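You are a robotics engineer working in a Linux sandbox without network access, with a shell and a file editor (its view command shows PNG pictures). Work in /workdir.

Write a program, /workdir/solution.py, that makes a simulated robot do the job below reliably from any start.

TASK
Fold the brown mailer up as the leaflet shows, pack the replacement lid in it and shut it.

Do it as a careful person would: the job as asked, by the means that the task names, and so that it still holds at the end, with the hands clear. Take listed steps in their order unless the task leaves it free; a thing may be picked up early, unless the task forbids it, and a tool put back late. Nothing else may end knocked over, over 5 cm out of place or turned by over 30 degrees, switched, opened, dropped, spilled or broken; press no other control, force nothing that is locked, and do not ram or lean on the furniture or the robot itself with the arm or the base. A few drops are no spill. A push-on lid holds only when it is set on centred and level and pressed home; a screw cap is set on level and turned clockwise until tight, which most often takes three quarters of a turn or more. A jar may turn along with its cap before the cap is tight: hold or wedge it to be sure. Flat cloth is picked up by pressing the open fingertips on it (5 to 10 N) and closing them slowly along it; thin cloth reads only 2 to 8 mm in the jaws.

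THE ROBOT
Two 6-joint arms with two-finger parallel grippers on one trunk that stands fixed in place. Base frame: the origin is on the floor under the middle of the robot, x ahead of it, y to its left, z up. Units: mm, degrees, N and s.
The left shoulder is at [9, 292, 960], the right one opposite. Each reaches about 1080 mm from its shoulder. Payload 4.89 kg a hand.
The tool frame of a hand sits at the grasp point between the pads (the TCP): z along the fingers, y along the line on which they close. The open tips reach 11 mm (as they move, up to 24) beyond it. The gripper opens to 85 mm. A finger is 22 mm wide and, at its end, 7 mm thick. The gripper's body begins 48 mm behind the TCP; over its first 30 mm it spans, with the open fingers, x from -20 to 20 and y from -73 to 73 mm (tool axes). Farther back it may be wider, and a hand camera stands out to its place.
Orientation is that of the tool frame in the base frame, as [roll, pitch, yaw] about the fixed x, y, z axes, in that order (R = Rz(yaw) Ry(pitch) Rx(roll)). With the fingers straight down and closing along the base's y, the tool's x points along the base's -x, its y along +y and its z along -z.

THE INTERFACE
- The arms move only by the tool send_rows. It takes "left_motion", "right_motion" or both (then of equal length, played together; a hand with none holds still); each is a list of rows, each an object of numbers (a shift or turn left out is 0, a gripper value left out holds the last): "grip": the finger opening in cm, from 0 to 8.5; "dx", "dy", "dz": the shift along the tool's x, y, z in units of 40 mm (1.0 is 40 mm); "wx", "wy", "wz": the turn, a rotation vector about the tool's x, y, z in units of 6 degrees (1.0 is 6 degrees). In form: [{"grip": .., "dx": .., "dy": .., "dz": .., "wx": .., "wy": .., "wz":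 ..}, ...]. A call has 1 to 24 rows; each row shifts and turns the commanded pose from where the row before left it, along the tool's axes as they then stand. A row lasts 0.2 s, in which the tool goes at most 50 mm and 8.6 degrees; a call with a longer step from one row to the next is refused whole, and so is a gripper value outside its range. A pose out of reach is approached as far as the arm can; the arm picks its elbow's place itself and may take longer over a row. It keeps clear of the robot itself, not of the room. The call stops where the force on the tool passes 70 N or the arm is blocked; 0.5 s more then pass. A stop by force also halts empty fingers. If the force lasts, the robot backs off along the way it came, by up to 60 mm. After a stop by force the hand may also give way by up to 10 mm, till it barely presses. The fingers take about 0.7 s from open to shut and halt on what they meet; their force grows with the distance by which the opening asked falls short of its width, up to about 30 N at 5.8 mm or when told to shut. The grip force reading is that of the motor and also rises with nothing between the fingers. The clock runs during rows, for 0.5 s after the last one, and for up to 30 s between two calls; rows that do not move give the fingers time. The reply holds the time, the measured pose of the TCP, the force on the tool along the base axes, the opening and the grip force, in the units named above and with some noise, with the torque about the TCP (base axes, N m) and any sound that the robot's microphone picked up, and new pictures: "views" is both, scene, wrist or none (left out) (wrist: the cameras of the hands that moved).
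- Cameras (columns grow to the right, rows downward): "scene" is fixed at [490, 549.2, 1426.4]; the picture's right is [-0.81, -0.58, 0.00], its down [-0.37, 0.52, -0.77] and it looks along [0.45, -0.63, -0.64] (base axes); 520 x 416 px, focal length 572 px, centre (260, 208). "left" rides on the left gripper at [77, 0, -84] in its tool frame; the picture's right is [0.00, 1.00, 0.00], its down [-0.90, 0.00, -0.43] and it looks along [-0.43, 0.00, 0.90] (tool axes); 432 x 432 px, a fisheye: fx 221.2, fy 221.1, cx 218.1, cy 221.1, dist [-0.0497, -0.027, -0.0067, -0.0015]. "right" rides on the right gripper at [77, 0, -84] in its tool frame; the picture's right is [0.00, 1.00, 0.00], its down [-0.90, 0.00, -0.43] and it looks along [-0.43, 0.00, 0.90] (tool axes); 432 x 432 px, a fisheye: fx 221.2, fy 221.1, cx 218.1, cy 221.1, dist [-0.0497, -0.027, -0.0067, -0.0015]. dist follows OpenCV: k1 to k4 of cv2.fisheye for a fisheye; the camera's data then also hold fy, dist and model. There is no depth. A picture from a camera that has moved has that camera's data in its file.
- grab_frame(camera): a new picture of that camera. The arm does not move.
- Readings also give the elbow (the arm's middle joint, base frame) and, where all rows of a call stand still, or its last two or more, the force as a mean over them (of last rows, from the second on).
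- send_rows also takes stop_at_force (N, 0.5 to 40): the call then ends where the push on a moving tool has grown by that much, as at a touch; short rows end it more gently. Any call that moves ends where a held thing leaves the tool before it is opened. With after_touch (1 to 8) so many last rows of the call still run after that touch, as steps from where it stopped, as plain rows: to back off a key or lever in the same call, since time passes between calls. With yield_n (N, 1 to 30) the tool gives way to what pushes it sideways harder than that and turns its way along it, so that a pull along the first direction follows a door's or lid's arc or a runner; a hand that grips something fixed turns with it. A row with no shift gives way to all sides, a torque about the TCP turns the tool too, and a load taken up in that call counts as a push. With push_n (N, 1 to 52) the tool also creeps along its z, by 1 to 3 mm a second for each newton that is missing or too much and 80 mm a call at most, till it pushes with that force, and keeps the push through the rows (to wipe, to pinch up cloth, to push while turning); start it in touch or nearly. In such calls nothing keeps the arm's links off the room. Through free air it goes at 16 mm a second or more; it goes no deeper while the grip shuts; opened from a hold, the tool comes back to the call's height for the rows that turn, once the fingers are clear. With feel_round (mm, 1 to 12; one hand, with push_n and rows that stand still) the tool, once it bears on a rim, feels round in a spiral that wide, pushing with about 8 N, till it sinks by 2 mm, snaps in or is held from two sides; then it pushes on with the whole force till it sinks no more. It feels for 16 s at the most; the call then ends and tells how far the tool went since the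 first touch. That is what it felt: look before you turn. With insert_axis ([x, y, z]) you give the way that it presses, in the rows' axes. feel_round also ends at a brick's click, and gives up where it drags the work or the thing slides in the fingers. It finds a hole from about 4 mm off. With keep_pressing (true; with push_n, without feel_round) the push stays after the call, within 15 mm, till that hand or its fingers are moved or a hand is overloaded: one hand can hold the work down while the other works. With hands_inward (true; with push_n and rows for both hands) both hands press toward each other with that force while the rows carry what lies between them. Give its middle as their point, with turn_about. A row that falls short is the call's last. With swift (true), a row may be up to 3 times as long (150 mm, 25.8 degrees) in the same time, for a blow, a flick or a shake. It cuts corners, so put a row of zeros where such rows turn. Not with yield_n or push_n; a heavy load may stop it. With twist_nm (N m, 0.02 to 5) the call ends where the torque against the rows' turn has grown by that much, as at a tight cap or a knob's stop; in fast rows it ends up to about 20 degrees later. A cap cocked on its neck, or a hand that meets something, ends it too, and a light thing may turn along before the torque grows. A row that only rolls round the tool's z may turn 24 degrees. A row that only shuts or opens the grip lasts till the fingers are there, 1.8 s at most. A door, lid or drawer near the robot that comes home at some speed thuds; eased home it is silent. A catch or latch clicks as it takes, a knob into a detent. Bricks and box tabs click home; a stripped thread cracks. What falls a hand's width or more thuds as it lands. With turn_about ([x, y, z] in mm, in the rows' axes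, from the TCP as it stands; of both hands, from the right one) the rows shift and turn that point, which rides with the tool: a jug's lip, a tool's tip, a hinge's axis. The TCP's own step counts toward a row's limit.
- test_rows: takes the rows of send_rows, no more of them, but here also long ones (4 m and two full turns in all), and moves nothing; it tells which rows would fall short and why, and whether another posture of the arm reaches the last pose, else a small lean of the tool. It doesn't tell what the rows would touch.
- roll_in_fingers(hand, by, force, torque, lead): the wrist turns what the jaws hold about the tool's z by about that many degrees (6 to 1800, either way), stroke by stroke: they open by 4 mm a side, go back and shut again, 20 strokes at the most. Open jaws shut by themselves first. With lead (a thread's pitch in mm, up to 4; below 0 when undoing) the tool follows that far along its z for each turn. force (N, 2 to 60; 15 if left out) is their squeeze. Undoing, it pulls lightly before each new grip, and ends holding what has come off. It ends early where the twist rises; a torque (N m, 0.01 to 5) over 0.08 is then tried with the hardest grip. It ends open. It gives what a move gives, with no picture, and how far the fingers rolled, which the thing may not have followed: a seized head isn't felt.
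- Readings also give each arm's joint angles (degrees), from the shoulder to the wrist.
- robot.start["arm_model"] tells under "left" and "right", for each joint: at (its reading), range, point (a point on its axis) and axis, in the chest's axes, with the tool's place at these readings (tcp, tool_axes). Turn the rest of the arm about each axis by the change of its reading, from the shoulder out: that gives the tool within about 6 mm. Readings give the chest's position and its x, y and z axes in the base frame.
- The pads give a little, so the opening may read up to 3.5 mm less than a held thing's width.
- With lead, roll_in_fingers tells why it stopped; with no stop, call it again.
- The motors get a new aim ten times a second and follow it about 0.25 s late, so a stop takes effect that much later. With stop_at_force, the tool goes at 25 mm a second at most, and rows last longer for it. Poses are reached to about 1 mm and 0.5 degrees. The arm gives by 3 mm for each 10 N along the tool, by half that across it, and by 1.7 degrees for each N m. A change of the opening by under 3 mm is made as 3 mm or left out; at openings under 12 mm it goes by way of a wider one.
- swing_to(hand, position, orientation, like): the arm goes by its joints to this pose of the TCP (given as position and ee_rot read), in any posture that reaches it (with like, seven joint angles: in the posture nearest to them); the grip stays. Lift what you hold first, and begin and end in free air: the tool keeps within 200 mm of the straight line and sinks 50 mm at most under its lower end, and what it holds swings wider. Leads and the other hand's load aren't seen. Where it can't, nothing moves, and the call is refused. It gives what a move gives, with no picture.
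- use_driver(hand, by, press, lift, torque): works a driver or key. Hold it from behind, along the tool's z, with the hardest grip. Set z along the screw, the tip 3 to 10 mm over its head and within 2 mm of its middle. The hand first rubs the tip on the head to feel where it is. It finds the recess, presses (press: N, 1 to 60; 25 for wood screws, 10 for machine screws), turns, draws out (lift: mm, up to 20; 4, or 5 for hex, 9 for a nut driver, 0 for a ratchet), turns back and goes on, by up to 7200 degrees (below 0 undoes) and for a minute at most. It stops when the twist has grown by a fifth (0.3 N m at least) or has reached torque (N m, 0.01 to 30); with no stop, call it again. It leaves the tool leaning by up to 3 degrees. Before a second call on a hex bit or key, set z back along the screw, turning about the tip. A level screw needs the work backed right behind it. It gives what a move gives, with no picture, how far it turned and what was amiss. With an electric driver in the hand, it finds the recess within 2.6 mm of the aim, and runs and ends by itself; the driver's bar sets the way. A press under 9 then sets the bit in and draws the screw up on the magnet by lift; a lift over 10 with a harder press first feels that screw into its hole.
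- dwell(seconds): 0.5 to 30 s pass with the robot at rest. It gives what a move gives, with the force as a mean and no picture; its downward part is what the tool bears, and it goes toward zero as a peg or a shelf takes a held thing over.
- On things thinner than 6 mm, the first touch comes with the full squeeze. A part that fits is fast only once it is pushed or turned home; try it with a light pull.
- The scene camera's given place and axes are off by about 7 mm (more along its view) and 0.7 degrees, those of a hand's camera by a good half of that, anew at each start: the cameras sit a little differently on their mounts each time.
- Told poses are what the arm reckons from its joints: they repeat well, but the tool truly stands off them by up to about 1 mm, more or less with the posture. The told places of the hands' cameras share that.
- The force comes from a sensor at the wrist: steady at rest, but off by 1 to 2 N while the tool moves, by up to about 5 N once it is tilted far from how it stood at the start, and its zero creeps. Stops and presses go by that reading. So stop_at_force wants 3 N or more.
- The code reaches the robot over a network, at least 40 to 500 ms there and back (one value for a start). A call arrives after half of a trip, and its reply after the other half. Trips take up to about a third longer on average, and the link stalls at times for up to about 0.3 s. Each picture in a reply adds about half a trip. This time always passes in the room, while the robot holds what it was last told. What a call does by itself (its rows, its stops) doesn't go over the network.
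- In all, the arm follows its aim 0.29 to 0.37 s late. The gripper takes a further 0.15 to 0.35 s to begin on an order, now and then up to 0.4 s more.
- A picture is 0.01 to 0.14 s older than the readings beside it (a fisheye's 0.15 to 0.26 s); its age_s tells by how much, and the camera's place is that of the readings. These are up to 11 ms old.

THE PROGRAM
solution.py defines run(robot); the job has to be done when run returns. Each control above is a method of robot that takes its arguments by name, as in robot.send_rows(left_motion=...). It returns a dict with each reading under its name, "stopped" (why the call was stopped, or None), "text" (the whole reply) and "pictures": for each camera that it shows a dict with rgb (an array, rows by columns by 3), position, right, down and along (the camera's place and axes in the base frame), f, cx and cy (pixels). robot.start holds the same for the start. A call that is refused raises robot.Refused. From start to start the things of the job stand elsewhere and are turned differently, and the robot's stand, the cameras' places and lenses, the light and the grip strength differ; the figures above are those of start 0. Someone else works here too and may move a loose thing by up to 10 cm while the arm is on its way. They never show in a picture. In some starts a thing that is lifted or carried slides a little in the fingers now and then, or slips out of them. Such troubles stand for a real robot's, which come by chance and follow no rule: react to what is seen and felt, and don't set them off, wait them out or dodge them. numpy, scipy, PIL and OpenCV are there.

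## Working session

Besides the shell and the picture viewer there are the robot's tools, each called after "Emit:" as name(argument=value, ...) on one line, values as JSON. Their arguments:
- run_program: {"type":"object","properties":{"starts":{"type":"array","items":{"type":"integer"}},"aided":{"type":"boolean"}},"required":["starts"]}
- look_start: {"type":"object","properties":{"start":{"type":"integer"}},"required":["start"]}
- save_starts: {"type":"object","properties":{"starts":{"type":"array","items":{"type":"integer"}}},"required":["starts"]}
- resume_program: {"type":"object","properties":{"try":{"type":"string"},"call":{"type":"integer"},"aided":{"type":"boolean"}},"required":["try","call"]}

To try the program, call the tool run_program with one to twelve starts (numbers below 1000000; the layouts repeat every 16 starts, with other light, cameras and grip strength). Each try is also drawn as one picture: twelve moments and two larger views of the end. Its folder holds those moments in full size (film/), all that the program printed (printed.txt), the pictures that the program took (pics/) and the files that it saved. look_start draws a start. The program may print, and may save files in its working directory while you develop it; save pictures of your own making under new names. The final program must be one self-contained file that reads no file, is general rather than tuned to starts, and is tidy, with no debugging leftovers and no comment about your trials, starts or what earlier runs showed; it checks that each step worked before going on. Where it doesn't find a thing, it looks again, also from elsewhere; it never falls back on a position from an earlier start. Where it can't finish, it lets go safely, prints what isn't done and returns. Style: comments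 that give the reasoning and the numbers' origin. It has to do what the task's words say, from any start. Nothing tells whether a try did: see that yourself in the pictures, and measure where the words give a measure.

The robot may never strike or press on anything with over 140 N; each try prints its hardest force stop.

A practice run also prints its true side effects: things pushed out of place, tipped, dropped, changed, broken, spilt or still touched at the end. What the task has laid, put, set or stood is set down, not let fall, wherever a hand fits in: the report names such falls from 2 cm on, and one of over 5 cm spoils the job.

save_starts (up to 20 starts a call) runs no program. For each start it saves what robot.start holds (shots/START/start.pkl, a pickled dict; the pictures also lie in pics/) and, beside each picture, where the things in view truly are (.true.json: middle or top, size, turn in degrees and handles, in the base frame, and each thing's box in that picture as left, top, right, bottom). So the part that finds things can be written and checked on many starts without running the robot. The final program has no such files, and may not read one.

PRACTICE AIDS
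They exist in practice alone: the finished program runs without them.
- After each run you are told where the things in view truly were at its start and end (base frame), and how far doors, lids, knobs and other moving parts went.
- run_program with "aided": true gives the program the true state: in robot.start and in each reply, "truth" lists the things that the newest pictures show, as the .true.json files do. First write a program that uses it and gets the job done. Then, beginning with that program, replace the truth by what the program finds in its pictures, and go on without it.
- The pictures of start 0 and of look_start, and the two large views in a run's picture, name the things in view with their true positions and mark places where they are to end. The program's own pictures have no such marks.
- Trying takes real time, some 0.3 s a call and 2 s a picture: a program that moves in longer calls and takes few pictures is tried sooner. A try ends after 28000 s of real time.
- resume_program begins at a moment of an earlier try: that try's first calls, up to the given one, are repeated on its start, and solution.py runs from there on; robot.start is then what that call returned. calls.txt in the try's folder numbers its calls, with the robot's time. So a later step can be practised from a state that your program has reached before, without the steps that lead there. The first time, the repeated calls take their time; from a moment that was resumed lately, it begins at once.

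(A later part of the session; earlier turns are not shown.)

```bash
cd /workdir && cat src/a_geo.py src/b_motion.py
```

```text
"""Fold a roll-end mailer from its flat blank, pack the replacement lid and shut it.

Box frame: origin on the table under the middle of the base panel, x to the right,
y from the front wall to the lid, z up.  Units are mm, degrees and N.
"""
import re

import cv2
import numpy as np
from scipy.optimize import least_squares
from scipy.spatial.transform import Rotation

X, Y, Z = np.eye(3)
TABLE = 740.0  # height of the table top


class Trouble(Exception):
    """A step could not be brought to its end."""


def vec(*v):
    return np.array(v, float)


def unit(v):
    return np.asarray(v, float) / np.linalg.norm(v)


def turn(axis, deg):
    return cv2.Rodrigues(unit(axis) * np.radians(deg))[0]


def wrap(deg):
    return (deg + 180.0) % 360.0 - 180.0


def steps(a, b, step):
    """From a to b, both included, in equal steps no longer than step."""
    return np.linspace(a, b, int(np.ceil(abs(b - a) / step)) + 1)


# ---------------------------------------------------------------- the blank

CARD = 3.0  # thickness; the creases turn about its middle
FRONT_Y, BACK_Y, LID_Y, FLAP_Y, FLAP_END = -56.5, 56.5, 114.7, 224.3, 276.0
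SIDE_X, EAR_X, WING_X, TOP_X, INNER_X = 93.3, 89.8, 81.8, 151.4, 158.2


def _mirrored(half):
    return half + [(-x, y) for x, y in half[::-1]]


def _panels():
    """name: (parent, point on the crease, way out from it, convex outline), all as the blank lies flat.

    The outlines were measured on rectified close-ups of the blank.  A side's panels are named (part, +-1).
    """
    p = {
        'base': (None, None, None, _mirrored([(SIDE_X, FRONT_Y), (SIDE_X, BACK_Y)])),
        'front': ('base', (0, FRONT_Y), -Y, _mirrored([(90.5, -114.8), (90.5, FRONT_Y)])),
        'back': ('base', (0, BACK_Y), Y, _mirrored([(90.5, BACK_Y), (90.5, LID_Y)])),
        'lid': ('back', (0, LID_Y), Y, _mirrored([(83.2, LID_Y), (83.2, FLAP_Y)])),
        'flap': ('lid', (0, FLAP_Y), Y, _mirrored([(77.7, FLAP_Y), (77.7, 252), (75.9, 261.2), (70.7, 269),
                                                   (62.9, 274.2), (53.7, FLAP_END)])),
    }
    ear = [(EAR_X, 59), (140.5, 59), (143, 62), (143, 96.6), (118, 111), (EAR_X, 112.5)]
    wing = [(WING_X, 116.3), (95, 120), (106.5, 128), (120, 143.6), (131.6, 163.3), (131.6, 200.6), (WING_X, 218.1)]
    for s in (1, -1):
        def side(outline, f=1):
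            return [(s * x, f * y) for x, y in outline]

        def strip(x0, y0, x1, y1):
            return side([(x0, -y0), (x1, -y1), (x1, y1), (x0, y0)])

        p['front ear', s] = ('front', (s * EAR_X, -86), s * X, side(ear, -1))
        p['back ear', s] = ('back', (s * EAR_X, 86), s * X, side(ear))
        p['wing', s] = ('lid', (s * WING_X, 167), s * X, side(wing))
        p['outer', s] = ('base', (s * SIDE_X, 0), s * X, strip(SIDE_X, 57.7, TOP_X, 57.7))
        p['top', s] = (('outer', s), (s * TOP_X, 0), s * X, strip(TOP_X, 53.6, INNER_X, 53.5))
        p['inner', s] = (('top', s), (s * INNER_X, 0), s * X, strip(INNER_X, 53.5, 214.7, 51))
    return p


PANELS = _panels()


def placed(name, folds):
    """(Q, t) such that Q @ p + t is where the flat blank's point p of that panel is at these fold angles."""
    parent, point, out, _ = PANELS[name]
    if parent is None:
        return np.eye(3), np.zeros(3)
    Q, t = placed(parent, folds)
    own, pivot = turn(np.cross(out, Z), folds.get(name, 0.0)), vec(*point, CARD / 2)
    return Q @ own, Q @ (pivot - own @ pivot) + t


def on_panel(name, folds, x, y, z=CARD / 2):
    Q, t = placed(name, folds)
    return np.stack(np.broadcast_arrays(x, y, z), -1) @ Q.T + t


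def depth_in(outline, xy):
    """How far the points lie inside a convex outline; below 0 outside."""
    a = np.asarray(outline, float)
    edge = np.roll(a, -1, 0) - a
    normal = edge[:, ::-1] * [-1, 1] / np.linalg.norm(edge, axis=1)[:, None]
    normal *= np.sign(normal[0] @ (a.mean(0) - a[0]))
    return (xy @ normal.T - (a * normal).sum(1)).min(-1)


# ---------------------------------------------------------------- the gripper

def tip_length(opening):
    """How far the fingertips stand beyond the TCP: they swing on links of 57 mm."""
    return np.sqrt(57.15 ** 2 - (opening / 2 - 5) ** 2) - 33.3


def finger_points(opening):
    """Points on the long edges of the fingers' last 45 mm, in tool axes from the middle between the tips."""
    back = np.arange(0, 45, 0.5)
    thick = np.interp(back, [0, 5, 8, 38, 48], [6.5, 7, 13, 13, 30])
    wide = np.interp(back, [0, 2, 38, 45], [9.5, 11, 11, 13.5])
    return np.vstack([np.column_stack([sx * wide, sy * (opening / 2 + f * thick), -back])
                      for sx in (-1, 0, 1) for sy in (-1, 1) for f in (0, 1)])


# The open hand as balls (x, y, z, radius): fingers, knuckles, camera and body.
BALLS = np.array([(0, side * y, -back, r) for side in (-1, 1) for y, back, r in ((47, 5, 12), (49, 30, 13), (55, 68, 24))]
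                 + [(80, 0, -108, 26), (0, 0, -120, 45), (0, 0, -190, 45), (0, 0, -255, 45)])


def leaning(lean, toward, camera):
    """Tool axes: fingers down, the hand leant by lean toward that level way, its camera on the side camera."""
    z = -(np.cos(np.radians(lean)) * Z + np.sin(np.radians(lean)) * unit(toward))
    x = unit(camera - z * (camera @ z))
    return np.column_stack([x, np.cross(z, x), z])


def pushing(name, folds, R, x, y):
    """Where the shut tips stand when they are under the point x, y of a panel and the fingers just bear on it."""
    Q, _ = placed(name, folds)
    points = finger_points(0) @ (Q.T @ R).T
    over = depth_in(PANELS[name][3], points[:, :2] + [x, y]) > 0
    return on_panel(name, folds, x, y, -points[over, 2].max())


# ---------------------------------------------------------------- moving the hands

class Frame:
    """A level frame on the table top."""

    def __init__(self, x=0.0, y=0.0, yaw=0.0):
        self.origin, self.yaw, self.axes = vec(x, y, TABLE), float(yaw), turn(Z, yaw)

    def out(self, p):
        return np.asarray(p, float) @ self.axes.T + self.origin

    def into(self, p):
        return (np.asarray(p, float) - self.origin) @ self.axes

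    def moved(self, x=0.0, y=0.0, yaw=0.0):
        return Frame(*self.out([x, y, 0])[:2], self.yaw + yaw)


class Hand:
    """One arm.  Its poses are those of the middle between the fingertips, in the job's current box frame."""

    def __init__(self, job, name):
        self.job, self.name = job, name
        self.opening = min(85.0, self.read('gripper_width'))
        self.error = np.zeros(3)  # by how much this arm's told places differ from the other's
        self.sync()

    def read(self, what):
        return np.array(self.job.readings[f'{self.name}_{what}'], float)

    def measured(self):
        return self.read('position') - self.error, Rotation.from_euler('xyz', self.read('ee_rot'), degrees=True).as_matrix()

    def sync(self):
        """Rows are relative; an unloaded arm is where it was told to be, so its reading renews the bookkeeping."""
        self.aim = self.measured()

    def _in_box(self, pose):
        p, R = pose
        return self.job.box.into(p + R[:, 2] * tip_length(self.opening)), self.job.box.axes.T @ R

    @property
    def tip(self):
        return self._in_box(self.aim)[0]

    @property
    def axes(self):
        return self._in_box(self.aim)[1]

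    @property
    def true_tip(self):
        return self._in_box(self.measured())[0]

    @property
    def force(self):
        return self.read('ft_force') @ self.job.box.axes

    def send(self, rows, **options):
        return self.job.note(self.job.robot.send_rows(**{f'{self.name}_motion': rows}, **options))

    def follow(self, way, mm=8.0, deg=4.0, carrying=False, **options):
        """Goes through the (tip, axes[, opening]) of way at mm and deg a row; tells why it stopped, if it did."""
        box, (p, R), opening = self.job.box, self.aim, self.opening
        rows, after = [], []
        for k, (tip, axes, *grip) in enumerate(way):
            least = 1 + int(abs(grip[0] - opening) ** 0.5 * 0.7) if grip else 1  # rows that the fingers need
            opening = grip[0] if grip else opening
            R_end = box.axes @ axes
            p_end = box.out(tip) - R_end[:, 2] * tip_length(opening)
            spin = Rotation.from_matrix(R.T @ R_end).as_rotvec()
            n = max(least, int(np.ceil(max(np.linalg.norm(p_end - p) / mm, np.degrees(np.linalg.norm(spin)) / deg))))
            shift = (p_end - p) / n
            for _ in range(n):
                row = dict(zip(('dx', 'dy', 'dz', 'wx', 'wy', 'wz'),
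                               map(float, [*R.T @ shift / 40, *np.degrees(spin) / n / 6])))
                if grip:
                    row['grip'] = opening / 10
                p, R = p + shift, R @ Rotation.from_rotvec(spin / n).as_matrix()
                rows.append(row)
                after.append(((p, R), opening, k))
        for i in range(0, len(rows), 24):
            stopped = self.send(rows[i:i + 24], **options)['stopped']
            row = re.search(r'row (\d+)', stopped or '')
            self.aim, self.opening, k = after[i + int(row.group(1)) - 1 if row else min(i + 24, len(rows)) - 1]
            if stopped:
                self.sync()
                if 'left the tool' in stopped and not carrying:  # card that has only brushed the pads
                    return self.follow(way[k:], mm, deg, **options)
                return stopped
        return None

    def work(self, way, mm=8.0, deg=4.0):
        """Like follow, where a stop means that something is in the way."""
        stopped = self.follow(way, mm, deg)
        if stopped:
            raise Trouble(f'the {self.name} hand was stopped: {stopped}')

    def travel(self, *way):
        """Through free air to the last pose of way, with a check and a trim of where the hand has come to."""
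        tip, axes = way[-1][:2]
        self.work([*way, (tip, axes)], 40, 8)
        for _ in range(3):
            self.sync()
            off = np.linalg.norm(self.tip - tip)
            if off < 0.5:
                return
            self.work([(tip, axes)] * 2, 20, 4)
        self.sync()
        if np.linalg.norm(self.tip - tip) > 3:
            raise Trouble(f'the {self.name} hand cannot reach its place')

    def shift(self, by, mm=8.0):
        self.work([(self.tip + by, self.axes)], mm)

    def grip(self, opening):
        self.send([{'grip': opening / 10}] * 4)
        self.opening = opening
        return float(self.read('gripper_width'))

    def feel(self, by, force=3.0):
        """Creeps by that much at most; True if it touched something on the way."""
        return bool(self.follow([(self.tip + by, self.axes)], 2.0, stop_at_force=force))

    def bear(self, way, force, limit):
        """Steps along way until the resting hand pushes that much harder; False if limit mm did not get it there."""
        before, gone = self.force, 0.0
        while gone < limit:
            missing = force - (before - self.force) @ way
            if missing < 0.6:
                return True
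            step = min(0.45 * missing, 3.0)  # the arm and fingers give by about 0.45 mm a newton
            self.shift(step * way)
            gone += step
        return False

    def pressing_way(self):
        """The arm is stiffest along the tool: a leaning hand has to creep a little backward to push straight down."""
        return unit(-Z - 0.25 * self.axes[:, 2] * [1, 1, 0])

    def press(self, force):
        """Bears down with that force until this hand is moved again."""
        way = self.axes.T @ self.pressing_way()
        self.send([{}] * 5, push_n=force, keep_pressing=True, insert_axis=[float(v) for v in way])
        self.sync()
```

```bash
cd /workdir && cat src/b2_push.py src/c_vision.py
```

```text
# ---------------------------------------------------------------- sliding the flat blank

def depth_in_blank(xy):
    return np.max([depth_in(panel[3], xy) for panel in PANELS.values()], 0)


def outline_points(step):
    """Points about step apart on the flat blank's outer edge, and the outward normals there."""
    points, normals = [], []
    for panel in PANELS.values():
        corners = np.array(panel[3], float)
        for a, b in zip(corners, np.roll(corners, -1, 0)):
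            n = max(1, round(np.linalg.norm(b - a) / step))
            out = unit((b - a)[::-1] * [1, -1])
            out *= np.sign(out @ (a - corners.mean(0)))
            for p in a + np.outer((np.arange(n) + 0.5) / n, b - a):
                if depth_in_blank(p + 5 * out) < -1:
                    points.append(p)
                    normals.append(out)
    return np.array(points), np.array(normals)


RIM = outline_points(25)[0]
SHEET = np.mgrid[-219:220:6, -117:280:6].reshape(2, -1).T.astype(float)
SHEET = SHEET[depth_in_blank(SHEET) > -1]
MIDDLE = SHEET.mean(0)  # centre of weight, and so of the table's friction
SPREAD = np.linalg.norm(SHEET - MIDDLE, axis=1).mean()  # friction's mean lever about that centre

# Places on straight edges where a fingertip has room: x, y and the heading of the inward normal (right half).
_EDGES = [(0, FLAP_END, 270), (38, FLAP_END, 270), (108, 208.9, 251), (131.6, 182, 180), (143, 82, 180),
          (190, 52.1, 268), (214.7, 0, 180), (190, -52.1, 92), (143, -82, 180), (72, -114.8, 90), (30, -114.8, 90)]
EDGES = _EDGES + [(-x, y, 180 - a) for x, y, a in _EDGES[1:]]


def heading(deg):
    return np.stack([np.cos(np.radians(deg)), np.sin(np.radians(deg))], -1)


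def carried(pose, xy):
    """Points xy of a body at the level pose (x, y, yaw); both broadcast."""
    c, s = np.moveaxis(heading(pose[..., 2]), -1, 0)
    return np.stack([pose[..., 0] + c * xy[..., 0] - s * xy[..., 1], pose[..., 1] + s * xy[..., 0] + c * xy[..., 1]], -1)


def chained(pose, step):
    return np.concatenate([carried(pose, step), (pose[..., 2] + step[..., 2])[..., None]], -1)


def slide(edge, skew, length):
    """The blank's step when a fingertip that sticks to an edge pushes it that far, skew degrees off the normal.

    Sliding friction lets a body shift along the force and spin by the torque over SPREAD squared.
    """
    lever, force = vec(*edge[:2]) - MIDDLE, heading(edge[2] + skew)
    spin = (lever[0] * force[1] - lever[1] * force[0]) / SPREAD ** 2 + 1e-9
    angle = spin * length / np.linalg.norm(force + spin * vec(-lever[1], lever[0]))
    pivot = MIDDLE + vec(-force[1], force[0]) / spin
    return np.append(pivot - carried(vec(0, 0, np.degrees(angle)), pivot), np.degrees(angle))


# Skews stay well inside the 20 degrees at which a fingertip slips on card.
PUSHES = [(e, k, n) for e in EDGES for k in (-11, 0, 11) for n in (2, 4, 6, 9, 13, 18, 25, 35, 50, 70, 95, 125, 160)]
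PUSH_STEPS = np.array([[slide(e, k, n * part) for part in (0.5, 1)] for e, k, n in PUSHES])
PUSH_POINTS = np.array([e[:2] for e, _, _ in PUSHES], float)


def off_goal(pose):
    """Distance from the working place; along the table's edge it matters least."""
    return np.sqrt((pose[..., 0] / 5) ** 2 + pose[..., 1] ** 2 + (2.7 * pose[..., 2]) ** 2)


def gap_to_blank(pose, point):
    """Distance from a point to the flat blank at each pose."""
    back = np.concatenate([np.zeros_like(pose[..., :2]), -pose[..., 2:]], -1)
    local = carried(back, point - pose[..., :2])
    return np.linalg.norm(local[..., None, :] - RIM, axis=-1).min(-1)


def plan_push(pose, allowed):
    """The first of the up to three pushes that end nearest to the pose (0, 0, 0); allowed(pose) masks PUSHES."""
    best, beam = (np.inf, None), [(pose, None, 0.0)]
    for _ in range(3):
        found = []
        for start, first, spent in beam:
            ends = chained(start, PUSH_STEPS[:, 1])
            # A push is worth about 2 mm, and a tenth of its way goes wrong.
            cost = spent + 2 + 0.02 * np.array([n for _, _, n in PUSHES])
            total = np.where(allowed(start), off_goal(ends) + cost, np.inf)
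            for edge in np.split(np.arange(len(PUSHES)), len(EDGES)):
                for i in edge[np.argsort(total[edge])[:3]]:
                    if np.isfinite(total[i]):
                        found.append((total[i], ends[i], i if first is None else first, cost[i]))
        found.sort(key=lambda f: f[0])
        if found and found[0][0] < best[0]:
            best = (found[0][0], found[0][2])
        beam = [f[1:] for f in found[:60]]
    return best[1]


# ---------------------------------------------------------------- seeing

class View:
    """A picture, sorted into card, green table and the rest."""

    def __init__(self, name, picture, mount=np.zeros(6)):
        self.name, self.picture, self.mount = name, picture, mount
        self.rgb = picture['rgb'].astype(np.float32)
        R, G, B = cv2.GaussianBlur(self.rgb, (0, 0), 0.6).transpose(2, 0, 1) + 1
        # Colours are taken relative to the table's, which cancels the camera's gain and cast.
        table = (G > 1.1 * R) & (G > 1.04 * B) & (G > 70)
        if table.sum() > 2000:  # the wall is greenish too, but a third as vivid
            table &= G - R > 0.55 * np.percentile((G - R)[table], 97)
        R0, G0, B0 = (np.median(c[table]) for c in (R, G, B)) if table.sum() > 1000 else (125, 160, 133)
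        r, g, b = R / R0, G / G0, B / B0
        glare = (R > 0.95 * G) & (R > 205)
        self.card = ((r > 1.3 * g) & (b < 0.69 * r) & (R > 35) | glare).astype(np.float32)
        self.green = ((r < 1.15 * g) & (b < 1.2 * g) & (g > 0.5) & (G - R > 0.4 * (G0 - R0)) & ~glare).astype(np.float32)
        self.solid_green = cv2.morphologyEx(self.green, cv2.MORPH_OPEN, np.ones((7, 7)))  # without specks of grain
        pale = ((r > 1.17 * g) & (b > 0.7 * r) & (g > 0.75)).astype(np.float32)
        self.pale = cv2.morphologyEx(pale, cv2.MORPH_OPEN, np.ones((3, 3)))  # without the seam where card meets green
        self.dark = (g < 0.5).astype(np.float32)

    def camera(self, change=0.0):
        """Its place and axes; mount is the shift and turn by which it sits otherwise than told."""
        axes = np.column_stack([self.picture[k] for k in ('right', 'down', 'along')])
        mount = self.mount + change
        return self.picture['position'] + axes @ mount[:3], axes @ Rotation.from_rotvec(mount[3:], degrees=True).as_matrix()

    def pixels(self, points, change=0.0):
        (eye, axes), p = self.camera(change), self.picture
        x, y, z = np.moveaxis((points - eye) @ axes, -1, 0)
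        aside = np.hypot(x, y) + 1e-9
        angle = np.arctan2(aside, z)
        if p.get('model') == 'fisheye':
            scale, seen = angle * np.polyval([*p['dist'][::-1], 1], angle ** 2) / aside, angle < 1.0
        else:
            scale, seen = 1 / np.maximum(z, 1e-9), z > 0
        uv = np.stack([p['cx'] + p['f'] * x * scale, p['cy'] + p.get('fy', p['f']) * y * scale], -1) - 0.5
        return np.where(seen[..., None], uv, -1e3)

    @staticmethod
    def at(image, uv):
        """The image's values at a two-dimensional array of pixels; 0 outside."""
        return cv2.remap(image, uv.astype(np.float32), None, cv2.INTER_LINEAR)

    def edges(self, uv, normal, reach, inside, outside):
        """How far along each normal the nearest change from inside to outside lies; nan where none is in reach."""
        t = np.arange(-reach - 3, reach + 3.1, 0.5)
        line = uv[:, None] + t[:, None] * normal[:, None]
        a, b = self.at(inside, line), self.at(outside, line)
        n = len(t) - 12
        score = sum(a[:, k:k + n] + b[:, 12 - k:12 - k + n] for k in range(6)) / 12
        best = (score - 0.12 * np.abs(t[6:-6]) / reach).argmax(1)
        # The edge is where the colour has come halfway, which the area under its course tells to a fraction of a pixel.
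        rows = np.arange(len(uv))
        colours = self.at(self.rgb, line)[rows[:, None], best[:, None] + np.arange(1, 12)]
        step = colours[:, :1] - colours[:, -1:]
        course = np.clip(((colours - colours[:, -1:]) * step).sum(-1) / ((step ** 2).sum(-1) + 1), 0, 1)
        return np.where(score[rows, best] > 0.75, t[best + 1] + 0.5 * course.sum(1) - 0.25, np.nan)


def _edge_samples(outline):
    """Points 7 mm apart round a panel, and the outline's direction there."""
    corners, points, ways = np.array([[*p, 0] for p in outline], float), [], []
    for a, b in zip(corners, np.roll(corners, -1, 0)):
        n = max(1, round(np.linalg.norm(b - a) / 7))
        points += list(a + np.outer((np.arange(n) + 0.5) / n, b - a))
        ways += [unit(b - a)] * n
    return np.array(points), np.array(ways)


EDGE_SAMPLES = {name: _edge_samples(panel[3]) for name, panel in PANELS.items()}


def hits_card(eye, points, folds):
    """Whether the lines of sight from eye through these points, both in the box frame, meet a panel."""
    hit = np.zeros(len(points), bool)
    for name, panel in PANELS.items():
        Q, t = placed(name, folds)
        start, way = (eye - t) @ Q, (points - eye) @ Q
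        for face in (0, CARD):
            hit |= depth_in(panel[3], (start + way * (face - start[2]) / (way[:, 2:] + 1e-9))[:, :2]) > 0
    return hit


def silhouette(view, box, folds):
    """The mailer's outline in a view: {panel: its points on the flat blank}, and the points 4 mm outside of them."""
    eye, rim, beside = box.into(view.camera()[0]), [], []
    for name, (points, ways) in EDGE_SAMPLES.items():
        Q, t = placed(name, folds)
        out = np.cross(points - (eye - t) @ Q, ways)
        out *= (np.sign((out * (points - points.mean(0))).sum(1)) / np.linalg.norm(out, axis=1))[:, None]
        rim.append(points + CARD * (out[:, 2:] > 0) * Z)
        beside.append((rim[-1] + 4 * out) @ Q.T + t)
    beside = np.vstack(beside)
    free = ~hits_card(eye, beside, folds)
    parts = np.split(free, np.cumsum([len(r) for r in rim]))
    return {name: r[part] for name, r, part in zip(PANELS, rim, parts)}, beside[free]


def folded(rim, folds):
    return np.vstack([on_panel(name, folds, *points.T) for name, points in rim.items()])


class Fit:
    """The mailer's pose and fold angles that best explain its outline in some views.

    doubts holds, for each fold that is to be measured, by how many degrees it may be off.  With calibrate, the
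    camera's mount is measured too, which takes views from different heights and turns of the hand.
    """

    def __init__(self, views, box, folds=(), doubts=(), reach=14, calibrate=False):
        folds, doubts, n = dict(folds), dict(doubts), len(views)
        # Unknowns and their spreads: pose, mount, folds; for each view the arm's own error and the edges' bloom.
        spread = np.concatenate([[50, 50, 20], vec(2.5, 2.5, 6, 0.25, 0.25, 0.25) if calibrate else [1e-3] * 6,
                                 list(doubts.values()), np.tile([0.4, 0.4, 0.4, 0.6], n)])

        def state(x):
            return box.moved(*x[:3]), {**folds, **{k: folds.get(k, 0) + v for k, v in zip(doubts, x[9:])}}

        def pixels(x, i, points):
            own = x[len(x) - 4 * (n - i):][:3]
            return views[i].pixels(state(x)[0].out(points), x[3:9] + np.append(own, [0, 0, 0]))

        x = np.zeros(len(spread))
        for reach in np.maximum(reach * vec(1, 1, 0.6, 0.35, 0, 0), 3):
            found = []
            for i, view in enumerate(views):
                rim, beside = silhouette(view, *state(x))
                uv = pixels(x, i, folded(rim, state(x)[1]))
                normal = pixels(x, i, beside) - uv
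                normal /= np.linalg.norm(normal, axis=1, keepdims=True) + 1e-9
                off = view.edges(uv, normal, round(reach), view.card, 1 - view.card)
                found.append((rim, normal, uv + off[:, None] * normal))

            def misses(x):
                return np.concatenate([((pixels(x, i, folded(rim, state(x)[1])) - edge) * normal).sum(1)
                                       + x[len(x) - 4 * (n - i) + 3] for i, (rim, normal, edge) in enumerate(found)])

            miss = misses(x)
            seen = np.isfinite(miss)
            slope = np.column_stack([misses(x + 1e-3 * e * spread)[seen] - miss[seen] for e in np.eye(len(x))]) * 1e3
            step = np.zeros(len(x))
            for _ in range(8):  # least squares, in which far-off points count less and less
                weight = 1 / (1 + ((miss[seen] + slope @ step) / (reach / 4)) ** 2) / (reach / 3) ** 2
                step = -np.linalg.solve(slope.T @ (weight[:, None] * slope) + np.eye(len(x)),
                                        slope.T @ (weight * miss[seen]) + x / spread)
            x = x + step * spread
        (self.box, self.folds), self.mount = state(x), views[0].mount + x[3:9]
        # The share of the outline that was found where it should be.
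        self.match = np.mean(np.abs(np.nan_to_num(misses(x), nan=99)) < 1.5)
        self.debug = found, x  # DEV


def search_box(views, box, folds):
    """The pose within 130 mm and 40 degrees of box that has card 8 mm inside the outline and none 8 mm outside.

    Also gives the share of the outline that this explains over and above box itself.
    """
    poses, score = np.mgrid[-130:131:10, -130:131:10, -40:41:5].reshape(3, -1).T, 0
    for view in views:
        rim, beside = silhouette(view, box, folds)
        rim = folded(rim, folds)
        for sign in (1, -1):
            points = np.tile((rim - 2 * sign * (beside - rim))[::2], (len(poses), 1, 1))
            points[..., :2] = carried(poses[:, None], points)
            score += sign * view.at(view.card, view.pixels(box.out(points))).mean(1)
    return box.moved(*poses[score.argmax()]), (score.max() - score[len(score) // 2]) / len(views)


def plan_grid(middle, half, step, height):
    """Points of a level square above the table, as rows along y by columns along x."""
    line = np.arange(-half, half + 1, step)
    return np.stack(np.broadcast_arrays(middle[0] + line, middle[1] + line[:, None], TABLE + height), -1)


def on_plan(views, grid, mask):
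    """The most that any view's mask(view) shows at the grid's points."""
    return np.max([view.at(mask(view), view.pixels(grid)) for view in views], 0)


def search(own, ground, depth, size, grid, yaw_step):
    """Where a shape lies on a plan of its own colour and the ground's: (frame, score), 2 for a perfect match.

    depth(xy) tells how far points lie inside the shape.  What hides it counts neither for it nor against it.
    """
    own = own * (1 - ground)
    step, best = grid[0, 1, 0] - grid[0, 0, 0], (None, -np.inf)
    patch = plan_grid((0, 0), np.ceil(1.3 * size / step) * step, step, 0)[..., :2]
    for yaw in np.arange(-180.0, 180, yaw_step):
        deep = depth(carried(vec(0, 0, -yaw), patch))
        # The ring round the shape counts less next to it, where height and bloom widen the shape.
        inside, ring = (m / m.sum() for m in (deep > -0.5, np.clip(-deep - 1, 0, 12) * (deep > -0.08 * size - 14)))
        score = cv2.filter2D(own - 2 * ground, -1, inside) + cv2.filter2D(ground - 2 * own, -1, ring)
        at = np.unravel_index(score.argmax(), score.shape)
        if score[at] > best[1]:
            best = Frame(*grid[at][:2], yaw), score[at]
    return best


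def depth_in_item(xy):
    """The replacement lid from above: a disc, and a lever 14 mm wide that sticks out along -x."""
    lever = depth_in([(0, -7), (0, 7), (-46, 7), (-46, -7)], xy)
    return np.maximum(ITEM_WIDTH / 2 - np.linalg.norm(xy, axis=-1), lever)


def search_blank(views, middle, half):
    grid = plan_grid(middle, half, 6, CARD)
    card, ground = on_plan(views, grid, lambda v: v.card), on_plan(views, grid, lambda v: v.green)
    return search(card, ground, depth_in_blank, FLAP_END, grid, 5)


def search_item(view, middle, half, step, possible=lambda points: True):
    grid = plan_grid(middle, half, step, 14)
    pale, ground = on_plan([view], grid, lambda v: v.pale), on_plan([view], grid, lambda v: v.green + v.card * (1 - v.pale))
    return search(pale * possible(grid), ground, depth_in_item, 50, grid, 10 * step)


def table_end(views, bench, side):
    """How far the table is seen to go on to that side of the bench."""
    grid = np.mgrid[0:1201:5, 0:251:10, 0:1].T[0]
    seen = (on_plan(views, bench.out(grid * [side, 1, 1]), lambda v: v.solid_green) > 0.5).sum(0) >= 8
    return grid[0, seen, 0].max(initial=300)


def clutter_map(views, box, bench):
    """A function that tells how far bench points lie from what stands at the back of the table, such as the leaflet."""
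    step, half = 6, 900
    grid = plan_grid((0, 0), half, step, -TABLE)
    taken = on_plan(views, bench.out(grid), lambda v: 1 - v.green - v.dark) - on_plan(views, bench.out(grid), lambda v: v.green)
    taken = (taken > 0.5) & (grid[..., 1] > FLAP_END + 50) & (depth_in_blank(box.into(bench.out(grid))[..., :2]) < -8)
    taken = cv2.morphologyEx(np.uint8(taken), cv2.MORPH_OPEN, np.ones((3, 3)))
    gap = step * (cv2.distanceTransform(1 - taken, cv2.DIST_L2, 5) - cv2.distanceTransform(taken, cv2.DIST_L2, 5))
    return lambda xy: gap[tuple(np.clip(np.rint((xy.T[::-1] + half) / step), 0, len(gap) - 1).astype(int))].T


def item_in_box(view, box):
    """The largest share of a disc of the lid's size inside the box that is whiter than the card there."""
    uv = view.pixels(box.out(np.mgrid[-84:85:2, -50:51:2, 22:23].T[0]))
    white = view.at(view.rgb[..., 2] / (view.rgb[..., 0] + 1), uv)
    white = view.at(view.pale, uv) * (white > np.median(white) + 0.12)
    disc = np.linalg.norm(np.mgrid[-24:25:2, -24:25:2], axis=0) <= 24
    return cv2.filter2D(white, -1, disc / disc.sum())[12:-12, 12:-12].max()


def table_edge(views, thing):
    """The straight edge between green and floor that parts the robot from a thing on the table, or None.

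    It is given as a frame whose y points into the table.
    """
    grid, points = plan_grid(thing, 520, 4, 0), []
    for view in views:
        uv = view.pixels(grid)
        green, dark = (np.uint8(view.at(mask, uv) > 0.5) for mask in (view.solid_green, view.dark))
        rim = green - cv2.erode(green, np.ones((3, 3)))
        points.append(grid[rim & cv2.dilate(dark, np.ones((13, 13))) > 0][:, :2])  # the table's brown band may lie between
    points, best = np.vstack(points), (50, None)
    for yaw in np.arange(-180, 180, 0.5):
        inward = heading(yaw + 90)
        if inward @ thing[:2] > 150:
            count, depths = np.histogram(points @ inward, np.arange(100, inward @ thing[:2], 4))
            count = count[:-1] + count[1:]
            if count.max() > best[0]:
                best = count.max(), Frame(*depths[count.argmax() + 1] * inward, yaw)
    if best[1] is None:
        return None
    edge = best[1].moved(best[1].into(thing)[0])
    along, misses = np.arange(-400.0, 401, 5), []
    for view in views:
        uv = view.pixels(edge.out(np.outer(along, X)))
        normal = view.pixels(edge.out(np.outer(along, X) - Y)) - uv
        scale = np.linalg.norm(normal, axis=1) + 1e-9
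        misses.append(-view.edges(uv, normal / scale[:, None], 8, view.green, 1 - view.green) / scale)
    along, misses = np.tile(along, len(views)), np.concatenate(misses)
    seen = np.isfinite(misses)
    if seen.sum() < 25:
        return None
    shift, slope = least_squares(lambda v: v[0] + v[1] * along[seen] - misses[seen], [0, 0], loss='soft_l1').x
    return edge.moved(0, shift, np.degrees(slope))
```

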